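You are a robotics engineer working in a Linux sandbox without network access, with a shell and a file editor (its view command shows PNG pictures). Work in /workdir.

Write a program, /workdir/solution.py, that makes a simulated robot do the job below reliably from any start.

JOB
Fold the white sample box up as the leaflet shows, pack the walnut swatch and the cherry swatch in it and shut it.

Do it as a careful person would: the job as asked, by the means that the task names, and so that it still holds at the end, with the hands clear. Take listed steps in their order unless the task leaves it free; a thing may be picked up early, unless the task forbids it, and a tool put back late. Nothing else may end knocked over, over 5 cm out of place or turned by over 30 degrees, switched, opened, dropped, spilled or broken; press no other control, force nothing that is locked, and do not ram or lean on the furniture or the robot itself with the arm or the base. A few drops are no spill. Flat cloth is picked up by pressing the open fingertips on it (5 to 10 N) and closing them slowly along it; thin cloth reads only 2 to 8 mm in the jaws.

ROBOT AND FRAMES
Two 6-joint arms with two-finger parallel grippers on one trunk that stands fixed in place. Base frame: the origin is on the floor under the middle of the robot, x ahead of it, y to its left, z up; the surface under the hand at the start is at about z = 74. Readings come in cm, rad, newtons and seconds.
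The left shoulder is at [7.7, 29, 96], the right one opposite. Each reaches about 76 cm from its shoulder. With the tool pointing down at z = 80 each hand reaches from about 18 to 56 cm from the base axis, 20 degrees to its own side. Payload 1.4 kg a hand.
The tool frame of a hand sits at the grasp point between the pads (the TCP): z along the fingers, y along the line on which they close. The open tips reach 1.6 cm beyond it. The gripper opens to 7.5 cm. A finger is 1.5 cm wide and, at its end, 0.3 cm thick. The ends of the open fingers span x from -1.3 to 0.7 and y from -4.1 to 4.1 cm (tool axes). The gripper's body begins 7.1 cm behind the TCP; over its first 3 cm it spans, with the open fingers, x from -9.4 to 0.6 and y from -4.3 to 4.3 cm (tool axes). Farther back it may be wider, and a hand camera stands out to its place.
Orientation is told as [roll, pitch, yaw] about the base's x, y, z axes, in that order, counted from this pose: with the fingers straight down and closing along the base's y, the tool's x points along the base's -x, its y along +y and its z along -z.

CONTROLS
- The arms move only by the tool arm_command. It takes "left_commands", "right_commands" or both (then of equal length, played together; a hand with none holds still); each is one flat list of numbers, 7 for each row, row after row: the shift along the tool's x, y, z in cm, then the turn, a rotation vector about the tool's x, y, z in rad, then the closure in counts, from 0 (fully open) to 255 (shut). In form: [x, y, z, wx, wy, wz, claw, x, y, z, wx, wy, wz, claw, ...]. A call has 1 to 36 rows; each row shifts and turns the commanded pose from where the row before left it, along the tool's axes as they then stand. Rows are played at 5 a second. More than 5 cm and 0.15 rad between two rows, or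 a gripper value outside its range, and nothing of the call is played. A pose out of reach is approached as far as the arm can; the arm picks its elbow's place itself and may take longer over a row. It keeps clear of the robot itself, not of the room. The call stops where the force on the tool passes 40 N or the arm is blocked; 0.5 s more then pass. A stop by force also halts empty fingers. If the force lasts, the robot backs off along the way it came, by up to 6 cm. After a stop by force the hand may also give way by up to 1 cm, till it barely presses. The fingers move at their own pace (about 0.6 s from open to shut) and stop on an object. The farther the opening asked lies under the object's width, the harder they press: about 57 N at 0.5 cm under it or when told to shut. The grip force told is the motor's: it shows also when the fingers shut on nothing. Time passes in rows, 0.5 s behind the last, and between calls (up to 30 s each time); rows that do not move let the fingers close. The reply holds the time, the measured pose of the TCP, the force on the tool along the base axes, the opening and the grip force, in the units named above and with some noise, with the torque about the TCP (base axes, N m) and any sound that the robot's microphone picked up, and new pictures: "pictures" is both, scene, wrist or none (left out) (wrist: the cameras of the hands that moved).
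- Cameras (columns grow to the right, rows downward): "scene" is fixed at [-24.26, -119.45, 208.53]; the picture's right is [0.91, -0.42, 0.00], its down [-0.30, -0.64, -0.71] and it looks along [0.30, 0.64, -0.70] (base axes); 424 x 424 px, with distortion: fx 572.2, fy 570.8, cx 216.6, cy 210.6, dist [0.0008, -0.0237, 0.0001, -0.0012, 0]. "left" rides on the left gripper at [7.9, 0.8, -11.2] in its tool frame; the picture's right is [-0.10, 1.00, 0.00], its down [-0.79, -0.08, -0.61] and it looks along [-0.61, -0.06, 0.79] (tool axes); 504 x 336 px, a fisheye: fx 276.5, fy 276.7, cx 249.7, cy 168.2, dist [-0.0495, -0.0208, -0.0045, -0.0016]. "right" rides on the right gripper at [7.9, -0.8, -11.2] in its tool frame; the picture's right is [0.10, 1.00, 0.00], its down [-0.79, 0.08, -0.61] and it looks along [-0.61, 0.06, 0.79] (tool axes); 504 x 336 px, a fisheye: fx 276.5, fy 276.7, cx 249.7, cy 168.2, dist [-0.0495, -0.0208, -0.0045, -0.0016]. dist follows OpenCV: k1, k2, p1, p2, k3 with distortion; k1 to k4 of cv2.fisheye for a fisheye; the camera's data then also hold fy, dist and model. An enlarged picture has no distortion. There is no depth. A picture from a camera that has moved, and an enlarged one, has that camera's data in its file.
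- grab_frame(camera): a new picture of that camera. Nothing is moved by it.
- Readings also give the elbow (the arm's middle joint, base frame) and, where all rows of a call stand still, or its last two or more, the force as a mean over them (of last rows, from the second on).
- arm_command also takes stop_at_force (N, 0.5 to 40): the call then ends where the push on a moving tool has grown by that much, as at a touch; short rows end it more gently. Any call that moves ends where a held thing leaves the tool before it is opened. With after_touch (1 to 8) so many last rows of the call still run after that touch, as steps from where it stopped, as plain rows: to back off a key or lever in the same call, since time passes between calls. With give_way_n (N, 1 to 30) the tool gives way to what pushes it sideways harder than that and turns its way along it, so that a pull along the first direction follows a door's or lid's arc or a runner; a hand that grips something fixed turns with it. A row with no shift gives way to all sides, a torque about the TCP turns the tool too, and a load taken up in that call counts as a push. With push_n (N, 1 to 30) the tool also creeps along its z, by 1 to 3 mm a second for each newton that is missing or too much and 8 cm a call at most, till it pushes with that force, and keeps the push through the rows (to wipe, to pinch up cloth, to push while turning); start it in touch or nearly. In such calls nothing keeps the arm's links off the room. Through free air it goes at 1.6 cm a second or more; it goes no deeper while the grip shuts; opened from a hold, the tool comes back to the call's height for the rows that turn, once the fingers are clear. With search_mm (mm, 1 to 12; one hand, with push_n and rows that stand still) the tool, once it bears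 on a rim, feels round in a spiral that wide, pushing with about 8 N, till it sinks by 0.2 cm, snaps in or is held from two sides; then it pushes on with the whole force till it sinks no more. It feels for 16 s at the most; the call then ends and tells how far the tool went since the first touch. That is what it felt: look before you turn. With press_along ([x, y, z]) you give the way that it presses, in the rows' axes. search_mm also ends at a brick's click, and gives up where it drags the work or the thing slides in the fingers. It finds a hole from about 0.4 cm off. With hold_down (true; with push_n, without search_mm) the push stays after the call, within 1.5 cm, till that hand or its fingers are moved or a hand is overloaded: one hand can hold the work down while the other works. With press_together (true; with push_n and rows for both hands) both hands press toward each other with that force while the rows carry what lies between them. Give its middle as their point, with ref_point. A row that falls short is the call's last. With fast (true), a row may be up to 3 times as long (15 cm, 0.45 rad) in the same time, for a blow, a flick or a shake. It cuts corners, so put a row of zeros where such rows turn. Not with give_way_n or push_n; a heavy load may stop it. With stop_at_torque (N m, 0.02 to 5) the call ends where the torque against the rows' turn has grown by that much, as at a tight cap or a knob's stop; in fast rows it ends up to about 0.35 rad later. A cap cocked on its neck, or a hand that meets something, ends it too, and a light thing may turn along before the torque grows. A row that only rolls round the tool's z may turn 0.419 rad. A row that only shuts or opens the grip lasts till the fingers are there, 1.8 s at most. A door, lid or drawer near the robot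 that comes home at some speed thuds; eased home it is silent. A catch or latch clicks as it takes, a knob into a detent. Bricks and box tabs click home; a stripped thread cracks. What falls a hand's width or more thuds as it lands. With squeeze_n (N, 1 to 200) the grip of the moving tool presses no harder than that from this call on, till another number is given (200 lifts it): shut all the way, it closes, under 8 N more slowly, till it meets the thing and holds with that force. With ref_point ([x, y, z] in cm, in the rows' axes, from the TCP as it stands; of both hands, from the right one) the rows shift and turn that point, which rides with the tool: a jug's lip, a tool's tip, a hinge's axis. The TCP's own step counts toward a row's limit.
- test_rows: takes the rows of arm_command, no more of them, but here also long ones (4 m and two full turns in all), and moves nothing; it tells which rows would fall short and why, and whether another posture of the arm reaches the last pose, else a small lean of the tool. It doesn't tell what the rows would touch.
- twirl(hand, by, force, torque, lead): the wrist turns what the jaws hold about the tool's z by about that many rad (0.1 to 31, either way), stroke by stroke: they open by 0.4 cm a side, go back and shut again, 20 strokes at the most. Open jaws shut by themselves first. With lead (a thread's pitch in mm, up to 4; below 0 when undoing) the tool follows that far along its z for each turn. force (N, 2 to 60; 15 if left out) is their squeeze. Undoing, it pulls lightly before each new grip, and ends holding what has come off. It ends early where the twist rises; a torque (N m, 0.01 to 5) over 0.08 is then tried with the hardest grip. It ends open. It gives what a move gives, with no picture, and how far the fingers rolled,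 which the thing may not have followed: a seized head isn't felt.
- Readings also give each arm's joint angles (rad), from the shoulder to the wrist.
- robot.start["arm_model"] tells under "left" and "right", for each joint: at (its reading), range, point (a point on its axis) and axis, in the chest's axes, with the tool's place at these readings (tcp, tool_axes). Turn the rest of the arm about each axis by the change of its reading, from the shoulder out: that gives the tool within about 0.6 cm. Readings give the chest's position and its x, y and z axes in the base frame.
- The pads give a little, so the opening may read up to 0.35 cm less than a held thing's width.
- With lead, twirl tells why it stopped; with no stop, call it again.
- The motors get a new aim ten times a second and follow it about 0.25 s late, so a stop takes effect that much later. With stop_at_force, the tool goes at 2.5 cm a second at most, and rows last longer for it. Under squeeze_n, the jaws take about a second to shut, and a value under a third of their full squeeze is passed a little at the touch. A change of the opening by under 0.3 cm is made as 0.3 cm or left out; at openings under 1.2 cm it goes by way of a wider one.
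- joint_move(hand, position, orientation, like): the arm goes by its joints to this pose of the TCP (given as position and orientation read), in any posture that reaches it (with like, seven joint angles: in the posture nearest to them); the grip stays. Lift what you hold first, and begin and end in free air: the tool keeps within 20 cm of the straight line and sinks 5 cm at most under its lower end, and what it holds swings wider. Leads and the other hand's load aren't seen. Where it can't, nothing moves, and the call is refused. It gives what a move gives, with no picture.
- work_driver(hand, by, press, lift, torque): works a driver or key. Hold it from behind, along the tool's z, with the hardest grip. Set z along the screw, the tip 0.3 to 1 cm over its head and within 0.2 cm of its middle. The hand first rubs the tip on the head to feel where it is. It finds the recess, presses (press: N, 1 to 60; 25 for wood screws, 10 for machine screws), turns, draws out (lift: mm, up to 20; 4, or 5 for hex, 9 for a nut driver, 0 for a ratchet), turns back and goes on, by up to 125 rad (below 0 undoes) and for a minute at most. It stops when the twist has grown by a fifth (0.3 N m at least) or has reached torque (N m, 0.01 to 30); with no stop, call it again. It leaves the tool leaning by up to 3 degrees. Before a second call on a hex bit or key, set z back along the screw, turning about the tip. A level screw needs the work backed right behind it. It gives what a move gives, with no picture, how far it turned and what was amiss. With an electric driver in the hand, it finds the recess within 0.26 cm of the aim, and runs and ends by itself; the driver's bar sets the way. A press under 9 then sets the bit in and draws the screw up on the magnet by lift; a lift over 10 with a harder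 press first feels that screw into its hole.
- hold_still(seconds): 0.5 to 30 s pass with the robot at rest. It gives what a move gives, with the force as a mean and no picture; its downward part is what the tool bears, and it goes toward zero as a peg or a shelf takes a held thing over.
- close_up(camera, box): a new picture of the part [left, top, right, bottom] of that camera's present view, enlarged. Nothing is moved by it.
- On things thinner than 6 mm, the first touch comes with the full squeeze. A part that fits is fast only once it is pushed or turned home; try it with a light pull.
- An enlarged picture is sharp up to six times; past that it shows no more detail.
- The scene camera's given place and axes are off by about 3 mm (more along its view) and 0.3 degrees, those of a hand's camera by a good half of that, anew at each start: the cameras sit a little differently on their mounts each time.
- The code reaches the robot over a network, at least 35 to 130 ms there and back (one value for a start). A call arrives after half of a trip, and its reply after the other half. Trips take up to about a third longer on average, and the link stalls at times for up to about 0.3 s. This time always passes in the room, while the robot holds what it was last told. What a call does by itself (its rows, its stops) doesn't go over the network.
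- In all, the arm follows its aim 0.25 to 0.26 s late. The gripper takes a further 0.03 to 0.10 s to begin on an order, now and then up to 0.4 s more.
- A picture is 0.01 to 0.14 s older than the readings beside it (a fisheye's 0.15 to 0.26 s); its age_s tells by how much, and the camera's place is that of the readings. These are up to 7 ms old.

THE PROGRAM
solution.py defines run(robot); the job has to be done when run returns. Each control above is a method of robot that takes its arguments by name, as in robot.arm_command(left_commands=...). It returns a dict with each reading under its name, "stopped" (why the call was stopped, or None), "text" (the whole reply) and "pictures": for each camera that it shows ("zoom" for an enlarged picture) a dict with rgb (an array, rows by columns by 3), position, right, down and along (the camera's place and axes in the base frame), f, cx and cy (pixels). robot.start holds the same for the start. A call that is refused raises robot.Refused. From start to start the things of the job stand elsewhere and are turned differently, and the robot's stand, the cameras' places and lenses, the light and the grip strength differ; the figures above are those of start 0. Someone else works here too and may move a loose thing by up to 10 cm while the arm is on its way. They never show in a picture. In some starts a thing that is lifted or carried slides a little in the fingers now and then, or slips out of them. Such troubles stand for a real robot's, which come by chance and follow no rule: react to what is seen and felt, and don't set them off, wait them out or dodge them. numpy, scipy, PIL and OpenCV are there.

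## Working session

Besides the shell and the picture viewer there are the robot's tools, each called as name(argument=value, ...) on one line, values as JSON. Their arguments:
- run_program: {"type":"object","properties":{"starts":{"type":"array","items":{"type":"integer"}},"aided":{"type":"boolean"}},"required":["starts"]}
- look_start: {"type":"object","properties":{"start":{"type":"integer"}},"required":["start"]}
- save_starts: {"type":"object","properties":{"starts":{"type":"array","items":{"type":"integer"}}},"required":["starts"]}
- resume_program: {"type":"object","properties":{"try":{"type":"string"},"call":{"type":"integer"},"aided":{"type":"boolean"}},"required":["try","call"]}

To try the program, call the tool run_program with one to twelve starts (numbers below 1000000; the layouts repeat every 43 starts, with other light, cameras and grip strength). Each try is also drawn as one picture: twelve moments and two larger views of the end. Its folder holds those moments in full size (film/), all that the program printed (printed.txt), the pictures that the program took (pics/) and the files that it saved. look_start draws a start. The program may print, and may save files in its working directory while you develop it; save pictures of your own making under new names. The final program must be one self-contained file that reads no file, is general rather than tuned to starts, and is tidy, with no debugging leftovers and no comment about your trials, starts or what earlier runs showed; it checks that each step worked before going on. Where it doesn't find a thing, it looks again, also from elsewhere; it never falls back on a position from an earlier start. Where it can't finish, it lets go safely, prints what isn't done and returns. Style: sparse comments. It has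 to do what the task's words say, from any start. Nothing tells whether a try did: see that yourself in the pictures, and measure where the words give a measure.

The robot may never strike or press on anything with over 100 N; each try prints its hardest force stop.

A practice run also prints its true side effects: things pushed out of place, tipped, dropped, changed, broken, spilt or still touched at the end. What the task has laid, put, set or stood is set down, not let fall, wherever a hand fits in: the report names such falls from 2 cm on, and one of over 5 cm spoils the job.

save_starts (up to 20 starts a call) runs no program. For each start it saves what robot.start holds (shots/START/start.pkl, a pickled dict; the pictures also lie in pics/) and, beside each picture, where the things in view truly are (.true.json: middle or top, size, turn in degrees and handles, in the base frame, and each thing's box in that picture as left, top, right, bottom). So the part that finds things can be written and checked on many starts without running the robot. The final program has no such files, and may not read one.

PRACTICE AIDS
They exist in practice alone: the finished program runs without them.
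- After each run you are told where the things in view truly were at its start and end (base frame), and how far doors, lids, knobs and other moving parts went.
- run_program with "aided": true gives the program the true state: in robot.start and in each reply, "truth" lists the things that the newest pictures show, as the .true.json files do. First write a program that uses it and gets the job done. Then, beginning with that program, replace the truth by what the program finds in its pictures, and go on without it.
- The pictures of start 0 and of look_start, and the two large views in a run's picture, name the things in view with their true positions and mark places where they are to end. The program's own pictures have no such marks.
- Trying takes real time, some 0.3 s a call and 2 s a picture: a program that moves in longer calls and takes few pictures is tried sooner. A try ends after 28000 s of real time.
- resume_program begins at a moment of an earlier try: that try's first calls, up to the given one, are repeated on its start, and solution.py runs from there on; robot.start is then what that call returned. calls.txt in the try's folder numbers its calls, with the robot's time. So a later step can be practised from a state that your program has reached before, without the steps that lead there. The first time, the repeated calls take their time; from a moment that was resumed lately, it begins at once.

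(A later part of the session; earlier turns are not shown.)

```bash
cd /workdir && grep -n -A42 'ROLL_OVER' runs/064_start4/log.txt | head -100 | cut -c1-200; grep -A16 'ROLL_OVER' runs/066_start11/log.txt | cut -c1-200
```

```text
261:#448 ROLL_OVER front wall: right (0, -1, 0) merit 0.65 help (('base', 0, 5.5), 25, 0.0, 315, 35, -90)
262-  #450 look l 122/61 err(-0.5 0.2 0) FFE=85/89 
263-  #455 look r 215/42 err(-0.4 0.2 0) FFE=85/89 
264-      #459 r at [-0.2 -7.6  7.8] lag [ 0.2 -0.1  0. ] F [-0.  0.  0.] ff [-0.  1. -1.] w6.0 NS=82 front=66 NFE=88 top=42 inner=21 FFE=89 (41.2, 5.7, 13.0)
265-      #460 r at [-0.3 -5.   6.5] lag [ 0.3 -0.   0.3] F [-0.  0. -1.] ff [-0.  1. -3.] w6.0 front=78 top=53 inner=26 (41.2, 5.7, 13.0)
266-      #461 r at [-0.2 -4.5  4.9] lag [0.2 0.4 0.3] F [ 0. -0. -3.] ff [-0. -0. -5.] w5.5 NS=85 front=80 NFE=92 top=65 inner=36 (41.2, 5.7, 13.0)
267-      #462 r at [-0.2 -4.2  3.9] lag [ 0.2 -0.   0.2] F [ 0. -0. -3.] ff [ 0.  0. -5.] w4.6 NS=88 front=85 NFE=94 top=74 inner=38 (41.2, 5.7, 13.0)
268-      #463 r at [-0.2 -3.9  3.4] lag [ 0.2 -0.7 -0.3] F [ 0. -0. -3.] ff [ 0.  1. -5.] w4.2 front=90 inner=39 FFE=94 (41.2, 5.7, 13.0)
269-      #464 r at [-0.2 -4.5  3. ] lag [ 0.2 -0.7 -0.6] F [-0.  0. -3.] ff [-0.  2. -4.] w3.5 NFE=92 top=85 FS=89 inner=42 FFE=92 (41.2, 5.8, 13.0)
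270-      #465 r at [-0.  -8.4  0. ] lag [0.  0.  1.5] F [-0.  1. -3.] ff [ 0.  2. -9.] w3.5 NS=90 front=88 NFE=90 top=96 FS=90 inner=54 FFE=90 (41.2, 5.8, 13.0)
271-      #466 r at [-0.  -8.2  0. ] lag [ 0.  -0.1  0.3] F [-0.  0. -6.] ff [  0.   2. -12.] w3.6 inner=52 (41.2, 5.8, 13.0)
272-      #467 r at [-0.1 -8.   0.2] lag [ 0.1 -0.3  0.3] F [-0.  0.  5.] ff [0. 2. 0.] w3.7 top=94 inner=47 (41.2, 5.8, 13.0)
273-  #473 look r 93/34 err(-0.4 -0.0 0) front=65/58 top=62/52 inner=47/63 FFE=85/88 [front 65+-3.3]
274-  #476 look r 284/42 err(-0.4 -0.1 0) front=55/51 top=62/52 inner=47/61 FFE=85/88 [front 55+-2.0]
275-#476 = t=724 front=51 top=52 inner=61 FS=87 FFE=88 FBE=91 NS=83 NFE=86 NBE=89 (41.2, 5.8, 74.1, 13.0, 0) | est err(-0.4 -0.1 0) front=55/51 top=62/52 inner=47/61 FFE=85/88
276:#476 ROLL_OVER front wall: right (-2.2, -1, 0) merit 0.59 help (('base', 0, 5.5), 25, 0.0, 315, 35, -90)
277-  #479 look l 97/37 err(-0.5 0.1 0) front=55/51 top=62/52 inner=47/61 FFE=85/88 
278-  #483 look r 152/38 err(-0.5 0.0 0) top=64/52 inner=49/61 FFE=85/88 
279-      #486 r at [-2.5 -6.4  5.1] lag [ 0.3  0.3 -0.2] F [ 0.  1. -2.] ff [-0. -0. -1.] w6.1 NS=84 front=58 NFE=95 top=52 FS=87 inner=62 FFE=88 (41.2, 5.8, 13.0)
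280-      #487 r at [-2.7 -4.8  5.7] lag [ 0.5 -0.2  1.1] F [ 0. -0.  1.] ff [-0.  1. -3.] w6.1 NS=82 front=52 NFE=90 (41.2, 5.8, 13.0)
281-      #488 r at [-2.6 -6.1  4.4] lag [0.4 2.1 0.9] F [ 0.  2. -1.] ff [ 0. -0. -5.] w5.5 front=37 inner=60 (41.2, 5.8, 13.0)
282-      #489 r at [-2.6 -6.9  4.1] lag [ 0.4  2.7 -0.1] F [ 0.  6. -5.] ff [ 0.  0. -5.] w4.6 NFE=89 top=59 (41.2, 5.8, 13.0)
283-      #490 r at [-2.6 -7.2  3.9] lag [ 0.4  2.6 -0.8] F [ 1. 10. -9.] ff [-0.  1. -5.] w4.3 NS=83 front=36 NFE=92 top=67 inner=54 (41.2, 5.8, 13.0)
284-      #491 r at [-2.5 -7.5  3.6] lag [ 0.3  2.3 -1.2] F [  1.  11. -11.] ff [-0.  2. -4.] w4.3 NS=86 NFE=96 top=74 inner=50 FFE=90 (41.2, 5.8, 13.0)
285-      #492 r at [ -2.5 -11.    3.4] lag [ 0.3  2.7 -1.9] F [  1.  10. -19.] ff [-0.  2. -9.] w4.2 NS=88 NFE=109 top=76 FS=90 FFE=106 (41.2, 5.8, 13.0)
286-   !! #493 arm_command stopped in row 1 (right hand): the held thing left the tool; the commanded pose is now the measured one
287-#493 TROUBLE Trouble('an arm was stopped') t=749 top=66 inner=67 FS=87 FFE=88 FBE=91 NS=82 NFE=89 NBE=89 (40.5, 5.7, 74.2, 14.0, 0)
288-  #501 look r 292/82 err(-0.1 -0.6 -0) front=33/16 inner=43/62 FFE=85/88 [front 33+-3.2]
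289-#501 = t=762 front=16 top=54 inner=62 FS=87 FFE=88 FBE=91 NS=81 NFE=89 NBE=89 (40.5, 7.2, 74.2, 14.0, 0) | est err(-0.1 -0.6 -0) front=33/16 inner=43/62 FFE=85/88
290:#501 ROLL_OVER front wall: right (0, -1, 14) merit 0.71 help (('base', 0, 5.5), 25, 0.0, 315, 35, -90)
291-  #504 look l 114/68 err(-0.5 -0.0 0) front=32/16 inner=44/62 FFE=85/88 
292-  #512 look r 196/90 err(-0.4 -0.3 0) front=26/16 inner=49/62 FFE=84/88 
293-      #515 r at [-0.7 -6.6  5.2] lag [0.7 0.4 0.2] F [ 0.  0. -1.] ff [-0. -0. -1.] w6.1 NS=81 front=16 NFE=89 top=54 FS=87 inner=62 FFE=88 (40.5, 7.2, 14.0)
294-      #516 r at [-0.4 -4.9  6.2] lag [ 0.4 -0.2  0.6] F [-0.  0. -0.] ff [ 0.  1. -3.] w6.1  (40.5, 7.2, 14.0)
295-      #517 r at [-0.7 -5.4  4.2] lag [0.7 1.4 1. ] F [-0.  1. -2.] ff [ 0. -0. -5.] w5.5 front=9 top=57 inner=65 (40.5, 7.2, 14.0)
296-      #518 r at [-0.6 -5.2  3.5] lag [0.6 0.9 0.5] F [ 0.  2. -3.] ff [ 0.  0. -5.] w4.6 top=66 inner=74 (40.4, 7.8, 14.0)
297-      #519 r at [-0.5 -4.1  3.1] lag [ 0.5 -0.5  0. ] F [ 1.  2. -3.] ff [-0.  1. -5.] w4.2 front=6 top=71 inner=78 (40.1, 9.0, 15.0)
298-      #520 r at [-0.1 -4.1  2.8] lag [ 0.1 -1.1 -0.4] F [ 0.  1. -2.] ff [ 0.  2. -4.] w3.6  (40.1, 9.6, 16.0)
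299-      #521 r at [-0.1 -7.4  0.9] lag [ 0.1 -0.9  0.7] F [-0. -0. -5.] ff [ 0.  2. -9.] w3.6 front=0 top=83 inner=95 (40.1, 9.6, 16.0)
300-      #522 r at [-0.1 -7.3  0.6] lag [ 0.1 -1.  -0.3] F [  1.  -0. -11.] ff [  0.   2. -12.] w3.6 top=85 inner=100 (40.1, 9.6, 16.0)
301-      #523 r at [ 0.  -7.6  0.8] lag [-0.  -0.7 -0.3] F [ 1. -1.  0.] ff [0. 2. 0.] w3.6 inner=97 (40.1, 9.6, 16.0)
302-  #528 look r 159/36 err(-0.4 -0.1 -0) front=31/16 inner=44/62 FFE=84/89 [front 31+-4.1]
303-  #531 look r 323/55 err(-0.4 -0.0 -0) front=26/16 inner=49/62 FFE=84/89 [front 26+-3.2]
304-#531 = t=806 front=16 top=54 inner=62 FS=86 FFE=89 FBE=91 NS=81 NFE=89 NBE=89 (40.6, 7.0, 74.2, 16.0, 0) | est err(-0.4 -0.0 -0) front=26/16 inner=49/62 FFE=84/89
305-#531 CARRY_OVER front wall: right (2.2, -1, 14) merit 0.57 help (('base', 0, 5.5), 25, 0.0, 315, 35, -90)
306-  #534 look l 124/46 err(-0.5 0.1 0) front=25/16 top=57/54 inner=50/62 FFE=84/89 
307-  #542 look r 221/82 err(-0.3 -0.0 -0) front=21/16 top=59/54 inner=52/62 FFE=83/89 
308-      #546 r at [ 1.5 -9.4  3.9] lag [ 0.7 -0.2  0.5] F [ 0.  1. -3.] ff [ 0.  2. -5.] w4.5 front=16 top=61 inner=69 (40.6, 7.0, 16.0)
309-      #547 r at [ 1.5 -9.4  3.8] lag [0.7 0.5 0.7] F [ 0.  0. -2.] ff [ 0.  1. -4.] w4.5  (40.6, 7.0, 16.0)
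310-      #548 r at [ 1.6 -8.6  3.9] lag [0.6 0.5 0.7] F [ 0.  0. -0.] ff [ 0.  0. -3.] w4.5 front=19 top=62 (40.6, 7.4, 16.0)
311-      #549 r at [ 2.  -7.6  4.5] lag [ 0.2  0.5 -0. ] F [ 0.  1. -1.] ff [-0. -0. -2.] w4.5 front=21 top=61 inner=68 (40.6, 8.0, 17.0)
312-      #550 r at [ 2.2 -6.8  4. ] lag [0.  0.8 0. ] F [ 0.  1. -2.] ff [-0. -1. -2.] w4.5 top=65 inner=72 (40.6, 8.4, 17.0)
313-      #551 r at [ 2.1 -5.9  3.3] lag [0.1 0.9 0. ] F [ 0.  1. -2.] ff [ 0. -2. -2.] w4.5 NFE=94 top=70 inner=77 FFE=94 (40.5, 8.8, 17.0)
314-      #552 r at [ 1.7 -5.4  3.5] lag [0.5 1.  1.5] F [-1.  1. -2.] ff [-0. -1. -5.] w4.5  (40.0, 9.2, 16.0)
315-      #553 r at [ 1.7 -5.8  3. ] lag [0.5 1.2 0.5] F [ 0.  0. -3.] ff [-0. -3. -4.] w4.5 front=17 NFE=90 inner=80 FFE=90 (40.0, 9.2, 16.0)
316-      #554 r at [ 2.3 -6.8  2.4] lag [-0.1  1.4  0.1] F [ 0. -0. -3.] ff [ 0. -5. -3.] w4.5 front=8 top=73 inner=85 FFE=89 (40.4, 8.8, 17.0)
317-  #557 look r 273/87 err(-0.0 -0.5 -1) front=25/16 inner=49/62 FFE=83/89 [front 25+-3.0]
318-  #560 look r 268/70 err(-0.1 -0.3 -1) front=23/16 top=59/54 inner=51/62 FFE=83/89 [front 23+-2.9]
319-#560 = t=846 front=16 top=54 inner=62 FS=86 FFE=89 FBE=91 NS=81 NFE=89 NBE=89 (40.1, 8.8, 74.2, 17.0, 0) | est err(-0.1 -0.3 -1) front=23/16 top=59/54 inner=51/62 FFE=83/89
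320-#560 CARRY_OVER front wall: right (2.2, -1, 14) merit 0.79 help (('base', 0, 5.5), 25, 0.0, 315, 35, -90)
321-  #562 look l 105/35 err(-0.4 0.0 -0) front=22/16 top=60/54 inner=52/62 FFE=83/89 
322-  #570 look r 219/74 err(-0.3 0.0 -0) front=19/16 top=61/54 inner=53/62 FFE=83/89 
323-      #575 r at [ 1.8 -9.4  3.7] lag [ 0.4 -0.2  0.5] F [-0.  1. -3.] ff [-0.  2. -5.] w4.5 front=15 top=63 inner=72 (40.1, 8.8, 17.0)
324-      #576 r at [ 1.7 -9.2  3.6] lag [0.5 0.3 0.8] F [-1. -0. -1.] ff [-0.  1. -4.] w4.5 top=64 (40.1, 8.8, 17.0)
325-      #577 r at [ 1.8 -8.9  3.9] lag [0.4 0.7 0.5] F [-0.  0. -1.] ff [-0.  0. -3.] w4.5 front=18 top=63 inner=70 (40.0, 9.0, 17.0)
326-      #578 r at [ 2.  -7.7  4.3] lag [0.2 0.6 0. ] F [ 0.  1. -1.] ff [ 0. -0. -2.] w4.5 front=21 NFE=89 top=62 inner=69 (40.0, 9.7, 17.0)
327-      #579 r at [ 2.  -7.   3.8] lag [0.2 1.  0. ] F [ 0.  1. -2.] ff [-0. -1. -2.] w4.5 NFE=90 top=66 inner=73 FFE=90 (39.9, 10.0, 17.0)
328-      #580 r at [ 2.2 -5.9  3.3] lag [ 0.   0.9 -0.1] F [ 1.  1. -3.] ff [ 0. -2. -2.] w4.5 NFE=94 top=70 inner=78 FFE=94 (39.8, 10.7, 18.0)
329-      #581 r at [ 1.5 -5.4  3.3] lag [0.7 1.  1.6] F [-0.  1. -2.] ff [ 0. -1. -5.] w4.5  (39.2, 11.0, 17.0)
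330-      #582 r at [ 1.6 -5.9  3. ] lag [0.6 1.2 0.5] F [ 1.  0. -3.] ff [ 0. -3. -4.] w4.5 front=17 NFE=90 inner=81 FFE=91 (39.2, 11.0, 17.0)
331-      #583 r at [ 2.5 -7.   2.3] lag [-0.3  1.5  0. ] F [ 1.  0. -3.] ff [ 0. -5. -3.] w4.5 front=11 NFE=89 top=75 inner=86 FFE=89 (40.0, 10.2, 18.0)
332-  #586 look r 282/83 err(-0.0 -0.3 -0) front=22/17 top=60/54 inner=52/62 FFE=83/89 [front 22+-2.8]
#523 ROLL_OVER front: right (0, -1, 0) merit 1.39 help (('base', 0, 5.5), 25, 0.0, 45, 20, -55)
  #525 look l 320/36 err(-0.5 -0.2 -1)  
  #532 look r 263/25 err(-0.3 -0.2 -1)  
      #536 r at [ 0.3 -7.8  8.1] lag [-0.3  0.  -0.2] F [-0.  1. -1.] ff [ 0.  1. -1.] w5.9 front=67 top=42 inner=16 FS=83 (43.6, 12.1, -31.0)
      #537 r at [ 0.3 -5.2  6.7] lag [-0.3  0.2  0.1] F [-0.  1. -3.] ff [ 0.  1. -3.] w5.9 front=78 top=57 inner=21 (43.6, 12.1, -31.0)
      #538 r at [ 0.2 -4.6  5.3] lag [-0.2  0.5 -0. ] F [-1.  1. -6.] ff [ 0. -0. -5.] w5.5 front=81 top=69 inner=28 FS=85 FFE=92 (43.6, 12.1, -31.0)
      #539 r at [ 0.3 -4.2  4.1] lag [-0.3 -0.1 -0. ] F [-1.  1. -6.] ff [ 0.  0. -5.] w4.6 front=86 top=80 inner=30 FS=88 (43.6, 12.1, -31.0)
      #540 r at [ 0.3 -4.   3.5] lag [-0.3 -0.6 -0.4] F [-1.  1. -6.] ff [-0.  1. -5.] w4.2 NFE=92 front=90 top=82 FFE=93 (43.6, 12.1, -31.0)
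      #541 r at [ 0.1 -4.7  3.1] lag [-0.1 -0.5 -0.7] F [-1.  2. -5.] ff [-0.  2. -4.] w3.4 NS=90 NFE=91 top=93 inner=32 FS=90 FFE=91 (43.6, 12.1, -31.0)
      #542 r at [ 0.2 -8.2  1.1] lag [-0.2 -0.2  0.5] F [-0.  1. -8.] ff [ 0.  2. -9.] w3.7 top=98 inner=42 (43.6, 12.1, -31.0)
      #543 r at [ 0.2 -8.1  0.1] lag [-0.2 -0.2  0.2] F [ -0.   1. -11.] ff [  0.   2. -12.] w3.7 NFE=90 inner=44 (43.6, 12.1, -31.0)
      #544 r at [ 0.3 -8.1  0.2] lag [-0.3 -0.2  0.3] F [-0.  1.  0.] ff [0. 2. 0.] w3.7 FFE=90 (43.6, 12.1, -31.0)
    #545 pinch 25 w1.94 z0.73 [88.6, 81.5, 84.7] 0
    #546 pinch 35 w0.86 z0.61 [89.9, 71.2, 109.0] 0
    #547 seat 12 0 w0.91 z0.49 [89.9, 71.7, 108.4] 0
    #548 seat 12 8 w0.90 z0.22 [89.8, 73.6, 106.7] 0
    #549 seat 12 14 w0.91 z0.21 [89.7, 76.2, 104.2] 0
```

```bash
cd /workdir && for r in 064_start11 064_start4; do grep -A26 'CARRY_OVER .* side' runs/$r/log.txt | grep -E 'CARRY|ff \[.*-(9|1[0-9]|2[0-9])\.\]|S=1[2-4][0-9]|^#.*=' | sed -E 's/\([0-9., -]*\)$//' | cut -c1-170; done
```

```text
#108 CARRY_OVER far side: right ('far side', 180, -5.5, -1, 14, (12, 32)) merit 1.50 help (('base', np.float64(-5.0), 3), 25, 7.5, 240, 0, 240)
      #131 r at [ 7.6 -5.4  2.1] lag [-0.6 -0.1  0.4] F [-3. -1. -2.] ff [-3. -0. -4.] w3.0 FS=132 
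      #132 r at [ 7.5 -5.4  2. ] lag [-0.9 -0.1  0.3] F [-4. -0. -7.] ff [-2.  0. -9.] w3.0 FS=136 FFE=-2 FBE=-2 
      #133 r at [ 7.5 -5.3  1.8] lag [-1.  -0.2  0.2] F [ -5.  -0. -11.] ff [ -2.  -0. -13.] w3.0 FS=138 FFE=-7 FBE=-7 
      #134 r at [ 7.4 -5.3  1.6] lag [-1.2 -0.2  0.1] F [ -5.   0. -16.] ff [ -2.   0. -17.] w3.0 FS=142 FFE=-15 FBE=-15 
      #135 r at [ 7.3 -5.3  1.5] lag [-1.2 -0.2 -0.1] F [ -5.   0. -22.] ff [ -1.  -0. -21.] w3.0 FS=145 FFE=-24 FBE=-24 
      #136 r at [ 7.1 -5.4  1.3] lag [-1.1 -0.1 -0.2] F [ -5.   1. -26.] ff [ -1.   0. -25.] w2.9 FS=149 FFE=-33 FBE=-33 
#142 = t=244 inner=10 FS=82 FFE=-17 FBE=-17 (39.5, 3.1, 74.1, -28.0, 0) | est err(-0.7 -0.2 -0) FFE=5/-17 FBE=0/-17
#154 = t=262 inner=10 FS=82 FFE=-17 FBE=-17 NS=13 (39.5, 3.1, 74.1, -27.0, 0) | est err(-0.7 0.2 -1) FFE=5/-17 FBE=-3/-17
#154 CARRY_OVER near side: left ('near side', 180, 5.5, -1, 28, (12, 12)) merit 1.44 help (('base', np.float64(1.5), -6), 25, 7.5, 0, 0, 0)
      #173 l at [-7.3  5.5  3.7] lag [-1.2  0.  -0.4] F [ 2.  0. -1.] ff [ 5. -0. -2.] w3.1 NS=122 
      #174 l at [-7.5  5.4  3. ] lag [-0.3  0.1  0. ] F [ 2.  1. -1.] ff [ 4.  0. -3.] w3.1 NS=126 
      #175 l at [-7.9  5.5  2.2] lag [0.8 0.  0.2] F [ 2.  1. -2.] ff [ 3.  0. -4.] w3.1 NS=129 
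      #176 l at [-8.7  5.6  1.4] lag [ 2.1 -0.1  1. ] F [ 2.  0. -4.] ff [ 2. -0. -9.] w3.1 NS=121 
      #177 l at [-9.5  5.9  0.1] lag [ 3.1 -0.4  1.9] F [ 3.  1. -2.] ff [  2.  -0. -13.] w3.1 NS=85 
      #178 l at [-9.5  5.9  0.1] lag [ 3.2 -0.4  1.6] F [ 3.  1. -3.] ff [  2.   0. -17.] w3.1  
      #179 l at [-9.4  6.   0.1] lag [ 3.3 -0.5  1.3] F [  3.  -0. -10.] ff [  1.  -0. -21.] w3.1  
      #180 l at [-9.4  5.9  0.1] lag [ 3.4 -0.4  1. ] F [  3.  -1. -17.] ff [  1.  -0. -25.] w3.1  
#183 = t=298 inner=10 FS=82 FFE=-17 FBE=-17 NS=68 (39.6, 3.1, 74.2, -28.0, 0) | est err(-0.7 -0.2 -0) inner=13/10 FFE=5/-17 FBE=-9/-17
#183 CARRY_OVER near side: left ('near side', 180, 3, -1, 28, (12, 12)) merit 0.60 help (('base', np.float64(5.0), -6), 25, 7.5, 0, 14, 0)
      #200 l at [-7.7  2.9  3.4] lag [-0.5  0.1 -0.1] F [1. 1. 0.] ff [ 4.  0. -2.] w3.2 NS=120 
      #201 l at [-7.5  2.8  3.2] lag [-0.3  0.2 -0.2] F [1. 1. 0.] ff [ 4. -0. -3.] w3.1 NS=124 
      #202 l at [-7.7  3.   2.6] lag [ 0.3 -0.   0.2] F [1. 1. 0.] ff [ 4.  0. -3.] w3.2 NS=127 
      #203 l at [-7.4  3.   2.4] lag [0.3 0.  0.1] F [ 1.  1. -1.] ff [ 3. -0. -4.] w3.2 NS=134 
      #204 l at [-7.3  3.1  2.3] lag [ 0.6 -0.1  0.1] F [ 2.  0. -8.] ff [ 2.  0. -9.] w3.1 NS=136 NFE=-3 NBE=-3 
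      #205 l at [-7.2  3.   2.1] lag [ 0.8 -0.  -0. ] F [  3.  -0. -14.] ff [  2.   0. -13.] w3.1 NS=140 NFE=-10 NBE=-10 
      #206 l at [-7.   3.   1.9] lag [ 0.7  0.  -0.2] F [  4.  -1. -20.] ff [  2.  -0. -17.] w3.1 NS=145 NFE=-22 NBE=-22 
      #207 l at [-6.9  3.   1.5] lag [ 0.8  0.  -0.2] F [  4.  -1. -26.] ff [  1.   0. -21.] w3.1 NS=149 NFE=-36 NBE=-35 
      #208 l at [-7.   3.   0.8] lag [0.9 0.  0.3] F [  3.  -1. -28.] ff [  1.   0. -25.] w3.1 NS=161 NFE=-76 NBE=-76 
#214 = t=336 inner=10 FS=82 FFE=-17 FBE=-17 NS=87 NFE=-37 NBE=-37 (39.6, 3.1, 74.1, -28.0, 0) | est err(-0.6 -0.1 0) inner=14/10 FS=85/82 FFE=4/-17
#94 CARRY_OVER far side: right ('far side', 180, -5.5, -1, 14, (12, 12)) merit 1.50 help (('base', np.float64(-5.0), 6), 25, 7.5, 60, -14, 60)
      #114 r at [ 7.  -5.8  2.7] lag [0.7 0.3 0.3] F [-3.  1. -1.] ff [-4. -0. -3.] w3.0 FS=133 
      #115 r at [ 7.  -5.7  2.5] lag [ 0.1  0.2 -0.1] F [-2.  1. -3.] ff [-3.  0. -4.] w3.0 FS=135 FFE=-1 
      #116 r at [ 6.8 -5.7  2.4] lag [-0.2  0.2 -0. ] F [-2.  1. -9.] ff [-2. -0. -9.] w3.0 FS=138 FBE=-6 FFE=-6 
      #117 r at [ 6.6 -5.6  2.2] lag [-0.2  0.1 -0.2] F [ -2.   1. -13.] ff [ -2.  -0. -13.] w3.0 FS=143 FBE=-16 FFE=-16 
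      #118 r at [ 6.5 -5.6  2. ] lag [-0.2  0.1 -0.4] F [ -2.   1. -18.] ff [ -2.   0. -17.] w3.0 FS=146 FBE=-24 FFE=-24 
      #119 r at [ 6.4 -5.6  1.8] lag [-0.3  0.1 -0.5] F [ -1.   1. -23.] ff [ -1.   0. -21.] w3.0 FS=149 FBE=-36 FFE=-36 
      #120 r at [ 5.9 -5.6  1.1] lag [ 0.2  0.1 -0. ] F [ -1.   0. -24.] ff [ -1.   0. -25.] w3.0 FS=161 FBE=-77 FFE=-77 
#126 = t=205 inner=12 FS=86 FFE=-37 FBE=-37 (31.4, 4.3, 74.1, -8.0, 0) | est err(-0.4 -0.1 -0) 
#201 CARRY_OVER near side: right ('near side', 180, -5.5, 1, 28, (0, 0)) merit 0.72 help (('base', np.float64(5.0), 6), 25, 7.5, 0, 14, 0)
      #225 r at [-7.8 -6.5  0.8] lag [1.1 1.  1.5] F [ 0. -1.  2.] ff [ 2.  0. -9.] w3.0  
      #226 r at [-7.2 -6.7  0.5] lag [0.8 1.2 1.5] F [ 0. -0.  1.] ff [  2.   0. -13.] w3.0  
      #227 r at [-7.5 -6.9 -0.1] lag [1.2 1.4 1.8] F [-0. -0. -0.] ff [  2.  -0. -17.] w3.0  
      #228 r at [-7.5 -6.8  0. ] lag [1.4 1.3 1.3] F [-1.  0. -4.] ff [  1.   0. -21.] w3.0  
      #229 r at [-7.4 -6.8  0. ] lag [1.4 1.3 1. ] F [ -0.   1. -10.] ff [  1.   0. -25.] w2.9  
#235 = t=376 inner=12 FS=85 FFE=-37 FBE=-37 NS=14 (39.1, 5.6, 74.1, 12.0, 0) | est err(-0.4 -0.1 0) inner=15/12
#235 CARRY_OVER near side: right ('near side', 180, -5.5, 1, 28, (0, 0)) merit 0.62 help (('base', np.float64(5.0), 6), 25, 7.5, 0, 14, 0)
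      #255 r at [-7.8 -6.5  0.8] lag [1.2 1.  1.6] F [ 0. -1.  2.] ff [ 2. -0. -9.] w3.0  
      #256 r at [-7.4 -6.8  0.4] lag [1.  1.3 1.6] F [ 0. -1.  2.] ff [  2.   0. -13.] w3.0  
      #257 r at [-7.6 -6.9 -0. ] lag [1.3 1.4 1.7] F [ 0. -0. -0.] ff [  2.  -0. -17.] w3.0  
      #258 r at [-7.6 -6.8  0. ] lag [1.5 1.3 1.3] F [-0.  0. -4.] ff [  1.   0. -21.] w3.0  
      #259 r at [-7.6 -6.8  0. ] lag [1.5 1.3 1.1] F [-0.  1. -9.] ff [  1.  -0. -25.] w3.0  
#265 = t=415 inner=12 FS=85 FFE=-37 FBE=-37 NS=15 (39.1, 5.5, 74.1, 12.0, 0) | est err(-0.4 -0.1 -0) NS=21/15 inner=16/12
#265 CARRY_OVER near side: right ('near side', 180, -5.5, 1, 28, (0, 0)) merit 0.60 help (('base', np.float64(5.0), 6), 25, 7.5, 0, 14, 0)
      #284 r at [-7.3 -5.5  3.5] lag [-1.1 -0.  -0.2] F [ 2.  0. -1.] ff [ 5.  0. -2.] w3.0 NS=120 
      #285 r at [-7.  -5.4  3.1] lag [-0.7 -0.1 -0.1] F [ 1.  0. -1.] ff [ 4. -0. -3.] w3.0 NS=127 
      #286 r at [-6.9 -5.3  2.5] lag [-0.2 -0.2 -0. ] F [ 1. -0. -2.] ff [ 3.  0. -4.] w3.0 NS=134 
      #287 r at [-7.7 -5.7  1.6] lag [1.  0.2 0.7] F [ 1. -1. -4.] ff [ 2.  0. -9.] w3.0 NBE=-1 NFE=-1 
      #288 r at [-7.7 -5.7  1.5] lag [1.3 0.2 0.5] F [ 2. -2. -7.] ff [  2.   0. -13.] w3.0 NS=136 
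      #289 r at [-7.6 -5.6  1.5] lag [1.3 0.1 0.2] F [  3.  -1. -13.] ff [  2.   0. -17.] w3.0 NS=138 NBE=-6 NFE=-6 
      #290 r at [-7.5 -5.6  1.3] lag [1.3 0.1 0. ] F [  3.  -1. -19.] ff [  1.  -0. -21.] w3.0 NS=142 NBE=-15 NFE=-15 
      #291 r at [-7.4 -5.6  1.2] lag [ 1.4  0.1 -0.1] F [  3.  -0. -25.] ff [  1.  -0. -25.] w3.0 NS=146 NBE=-24 NFE=-24 
#294 = t=450 inner=12 FS=85 FFE=-36 FBE=-37 NS=81 NFE=-10 NBE=-10 (39.2, 5.5, 74.1, 12.0, 0) | est err(-0.4 0.1 0) NBE=-18/-10 inner=16/12
```

```bash
cd /workdir && for r in 064_start11 064_start4; do grep -A22 'CARRY_OVER .* side' runs/$r/log.txt | grep -E 'CARRY|^      #' | grep -vE 'ff \[.*-(9|1[0-9]|2[0-9])\.\]' | sed -E 's/\([0-9., -]*\)$//' | cut -c1-120 | head -34; done
```

```text
#108 CARRY_OVER far side: right ('far side', 180, -5.5, -1, 14, (12, 32)) merit 1.50 help (('base', np.float64(-5.0), 3)
      #122 r at [13.8 -5.8 -0.1] lag [0.3 0.3 0.3] F [-4. -0.  1.] ff [-4. -0. -0.] w5.0 FS=16 
      #123 r at [13.5 -5.8  0.7] lag [0.2 0.3 0.6] F [-4. -0.  3.] ff [-4.  0.  1.] w5.0 FS=26 
      #124 r at [12.7 -5.8  1.8] lag [0.3 0.3 0.5] F [-4. -0.  6.] ff [-4.  0.  1.] w4.6 FS=43 
      #125 r at [11.6 -5.7  3.6] lag [ 0.4  0.2 -0.5] F [-3.  0.  4.] ff [-3.  0.  1.] w4.0 FS=62 
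      #126 r at [10.7 -5.7  4.1] lag [ 0.3  0.2 -0.8] F [-4.  1.  2.] ff [-5. -0.  2.] w3.4 FS=76 
      #127 r at [ 9.7 -5.6  4.3] lag [ 0.4  0.1 -0.7] F [-5.  1. -1.] ff [-5.  0.  0.] w3.1 FS=88 
      #128 r at [ 8.7 -5.4  3.8] lag [ 0.6 -0.1 -0.2] F [-4.  1. -1.] ff [-5.  0. -1.] w3.0 FS=104 
      #129 r at [ 8.4 -5.4  3. ] lag [ 0.  -0.1  0.3] F [-4.  0. -1.] ff [-5. -0. -2.] w3.0 FS=110 
      #130 r at [ 8.2 -5.4  2.5] lag [-0.5 -0.1  0.5] F [-4. -0. -2.] ff [-4.  0. -3.] w3.0 FS=118 
      #131 r at [ 7.6 -5.4  2.1] lag [-0.6 -0.1  0.4] F [-3. -1. -2.] ff [-3. -0. -4.] w3.0 FS=132 
#154 CARRY_OVER near side: left ('near side', 180, 5.5, -1, 28, (12, 12)) merit 1.44 help (('base', np.float64(1.5), -6)
      #166 l at [-13.9   5.6   0.2] lag [-0.2 -0.1  0. ] F [3. 0. 1.] ff [ 4. -0. -0.] w5.0 NS=13 FS=82 FFE=-17 FBE=-17 
      #167 l at [-13.8   5.5   0.7] lag [ 0.1 -0.   0.6] F [ 2.  2. 10.] ff [5. 0. 1.] w5.0 NS=20 
      #168 l at [-13.2   5.6   2. ] lag [ 0.1 -0.1  0.4] F [ 1.  2. 11.] ff [ 4. -0.  1.] w4.6 NS=37 
      #169 l at [-13.    5.6   2.7] lag [ 0.8 -0.1  0.4] F [ 2.  2. 10.] ff [ 3. -0.  1.] w4.0 NS=41 
      #170 l at [-12.3   5.5   3.4] lag [ 1.1 -0.   0.3] F [3. 1. 7.] ff [3. 0. 1.] w3.4 NS=54 
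      #171 l at [-8.9  5.5  4.3] lag [-1.2 -0.  -0.8] F [ 4. -0.  1.] ff [ 5. -0.  0.] w3.2 NS=98 
      #172 l at [-8.   5.5  4.1] lag [-1.3  0.  -0.6] F [ 3.  0. -0.] ff [ 5. -0. -1.] w3.2 NS=110 
      #173 l at [-7.3  5.5  3.7] lag [-1.2  0.  -0.4] F [ 2.  0. -1.] ff [ 5. -0. -2.] w3.1 NS=122 
      #174 l at [-7.5  5.4  3. ] lag [-0.3  0.1  0. ] F [ 2.  1. -1.] ff [ 4.  0. -3.] w3.1 NS=126 
      #175 l at [-7.9  5.5  2.2] lag [0.8 0.  0.2] F [ 2.  1. -2.] ff [ 3.  0. -4.] w3.1 NS=129 
#183 CARRY_OVER near side: left ('near side', 180, 3, -1, 28, (12, 12)) merit 0.60 help (('base', np.float64(5.0), -6), 
      #194 l at [-11.1   2.7   3.1] lag [-0.2  0.3  0. ] F [-0.  1.  3.] ff [1. 0. 0.] w3.5 NS=68 
      #195 l at [-9.9  2.9  3.6] lag [-0.7  0.1 -0.2] F [1. 1. 3.] ff [3. 0. 1.] w3.1 NS=86 
      #196 l at [-8.7  2.8  4. ] lag [-1.4  0.2 -0.4] F [1. 1. 4.] ff [5. 0. 0.] w3.2 NS=104 
      #197 l at [-8.7  2.9  4. ] lag [-1.   0.1 -0.4] F [1. 1. 3.] ff [ 5.  0. -0.] w3.2  
      #198 l at [-8.3  2.8  3.9] lag [-0.9  0.2 -0.3] F [1. 1. 2.] ff [ 5. -0. -1.] w3.2 NS=109 
      #199 l at [-7.9  2.9  3.7] lag [-0.8  0.1 -0.3] F [1. 1. 1.] ff [ 5.  0. -2.] w3.2 NS=115 
      #200 l at [-7.7  2.9  3.4] lag [-0.5  0.1 -0.1] F [1. 1. 0.] ff [ 4.  0. -2.] w3.2 NS=120 
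      #201 l at [-7.5  2.8  3.2] lag [-0.3  0.2 -0.2] F [1. 1. 0.] ff [ 4. -0. -3.] w3.1 NS=124 
      #202 l at [-7.7  3.   2.6] lag [ 0.3 -0.   0.2] F [1. 1. 0.] ff [ 4.  0. -3.] w3.2 NS=127 
      #203 l at [-7.4  3.   2.4] lag [0.3 0.  0.1] F [ 1.  1. -1.] ff [ 3. -0. -4.] w3.2 NS=134 
#94 CARRY_OVER far side: right ('far side', 180, -5.5, -1, 14, (12, 12)) merit 1.50 help (('base', np.float64(-5.0), 6),
      #106 r at [13.7 -6.  -0.2] lag [0.4 0.5 0.4] F [-4.  0.  1.] ff [-4. -0. -0.] w5.0 FS=18 inner=12 
      #107 r at [13.3 -6.   0.8] lag [0.4 0.5 0.5] F [-4.  1.  3.] ff [-5. -0.  1.] w5.0 FS=31 
      #108 r at [12.9 -6.   1.5] lag [0.2 0.5 0.7] F [-4.  1.  5.] ff [-4.  0.  1.] w4.6 FS=42 
      #109 r at [11.9 -5.9  2.6] lag [0.3 0.4 0.5] F [-3.  1.  5.] ff [-3.  0.  1.] w4.0 FS=58 
      #110 r at [11.  -5.9  3.2] lag [0.1 0.4 0.4] F [-3.  1.  5.] ff [-3.  0.  1.] w3.4 FS=71 
      #111 r at [ 9.9 -5.9  3.5] lag [0.2 0.4 0. ] F [-4.  1.  2.] ff [-5.  0.  0.] w3.0 FS=86 
      #112 r at [ 9.  -5.8  3.5] lag [0.3 0.3 0. ] F [-4.  1.  0.] ff [-5.  0. -1.] w3.0 FS=100 
      #113 r at [ 8.1 -5.8  3.3] lag [0.4 0.3 0.1] F [-4.  1. -1.] ff [-5.  0. -2.] w3.0 FS=114 
      #114 r at [ 7.  -5.8  2.7] lag [0.7 0.3 0.3] F [-3.  1. -1.] ff [-4. -0. -3.] w3.0 FS=133 
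      #115 r at [ 7.  -5.7  2.5] lag [ 0.1  0.2 -0.1] F [-2.  1. -3.] ff [-3.  0. -4.] w3.0 FS=135 FFE=-1 
#201 CARRY_OVER near side: right ('near side', 180, -5.5, 1, 28, (0, 0)) merit 0.72 help (('base', np.float64(5.0), 6), 
      #215 r at [-14.2  -5.6  -0.1] lag [-0.1  0.1  0.3] F [ 3. -1.  4.] ff [ 4.  0. -0.] w5.0 NS=11 
      #216 r at [-14.   -5.6   0.7] lag [0.  0.1 0.6] F [ 4. -2.  8.] ff [ 5. -0.  1.] w5.0 NS=21 
      #217 r at [-13.5  -5.6   1.9] lag [0.2 0.1 0.5] F [ 3. -3. 10.] ff [4. 0. 1.] w4.6 NS=34 
      #218 r at [-10.4  -4.8   3.9] lag [-2.1 -0.7 -0.7] F [ 0. -2.  5.] ff [4. 0. 1.] w4.0 NS=14 
      #219 r at [-10.2  -5.2   4.2] lag [-1.3 -0.3 -0.5] F [-0. -1.  3.] ff [3. 0. 1.] w3.5  
      #220 r at [-9.1 -5.4  4.5] lag [-1.2 -0.1 -0.5] F [-0. -1.  2.] ff [4. 0. 0.] w3.0  
      #221 r at [-7.6 -5.4  3.6] lag [-1.7 -0.1 -0.1] F [-0. -1.  2.] ff [ 5. -0. -1.] w3.0  
      #222 r at [-7.7 -5.5  3.3] lag [-0.8 -0.   0. ] F [-1. -1.  3.] ff [ 5.  0. -2.] w3.0  
      #223 r at [-7.4 -5.9  2.6] lag [-0.3  0.4  0.4] F [-0. -1.  2.] ff [ 4.  0. -3.] w3.0  
      #224 r at [-7.4 -5.9  1.9] lag [0.3 0.4 0.5] F [-0. -1.  3.] ff [ 3.  0. -4.] w3.0  
#235 CARRY_OVER near side: right ('near side', 180, -5.5, 1, 28, (0, 0)) merit 0.62 help (('base', np.float64(5.0), 6), 
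      #245 r at [-14.   -5.6   0.1] lag [-0.3  0.1  0.1] F [ 3. -1.  2.] ff [ 4.  0. -0.] w5.1 NS=12 
      #246 r at [-13.9  -5.6   0.6] lag [0.  0.1 0.7] F [ 3. -2.  8.] ff [ 5. -0.  1.] w5.1 NS=20 
      #247 r at [-13.3  -5.7   1.9] lag [0.  0.2 0.4] F [ 3. -2.  8.] ff [ 4. -0.  1.] w4.6 NS=35 
      #248 r at [-10.8  -5.    3.7] lag [-1.6 -0.5 -0.6] F [ 1. -2.  6.] ff [ 4. -0.  1.] w3.9 NS=15 
      #249 r at [-9.9 -4.9  4.5] lag [-1.5 -0.6 -0.8] F [-0. -1.  3.] ff [3. 0. 1.] w3.4  
      #250 r at [-9.2 -5.4  4.1] lag [-1.  -0.1 -0.1] F [-0. -1.  3.] ff [4. 0. 0.] w3.0  
      #251 r at [-7.8 -5.4  3.7] lag [-1.5 -0.1 -0.2] F [-0. -1.  2.] ff [ 5.  0. -1.] w3.0  
      #252 r at [-7.7 -5.5  3.2] lag [-0.7  0.   0.2] F [-0. -1.  3.] ff [ 5. -0. -2.] w3.0  
      #253 r at [-7.3 -5.7  2.7] lag [-0.4  0.2  0.3] F [-0. -1.  3.] ff [ 4. -0. -3.] w3.0  
      #254 r at [-7.2 -5.9  1.9] lag [0.1 0.4 0.5] F [-0. -1.  3.] ff [ 3.  0. -4.] w3.0  
#265 CARRY_OVER near side: right ('near side', 180, -5.5, 1, 28, (0, 0)) merit 0.60 help (('base', np.float64(5.0), 6), 
```

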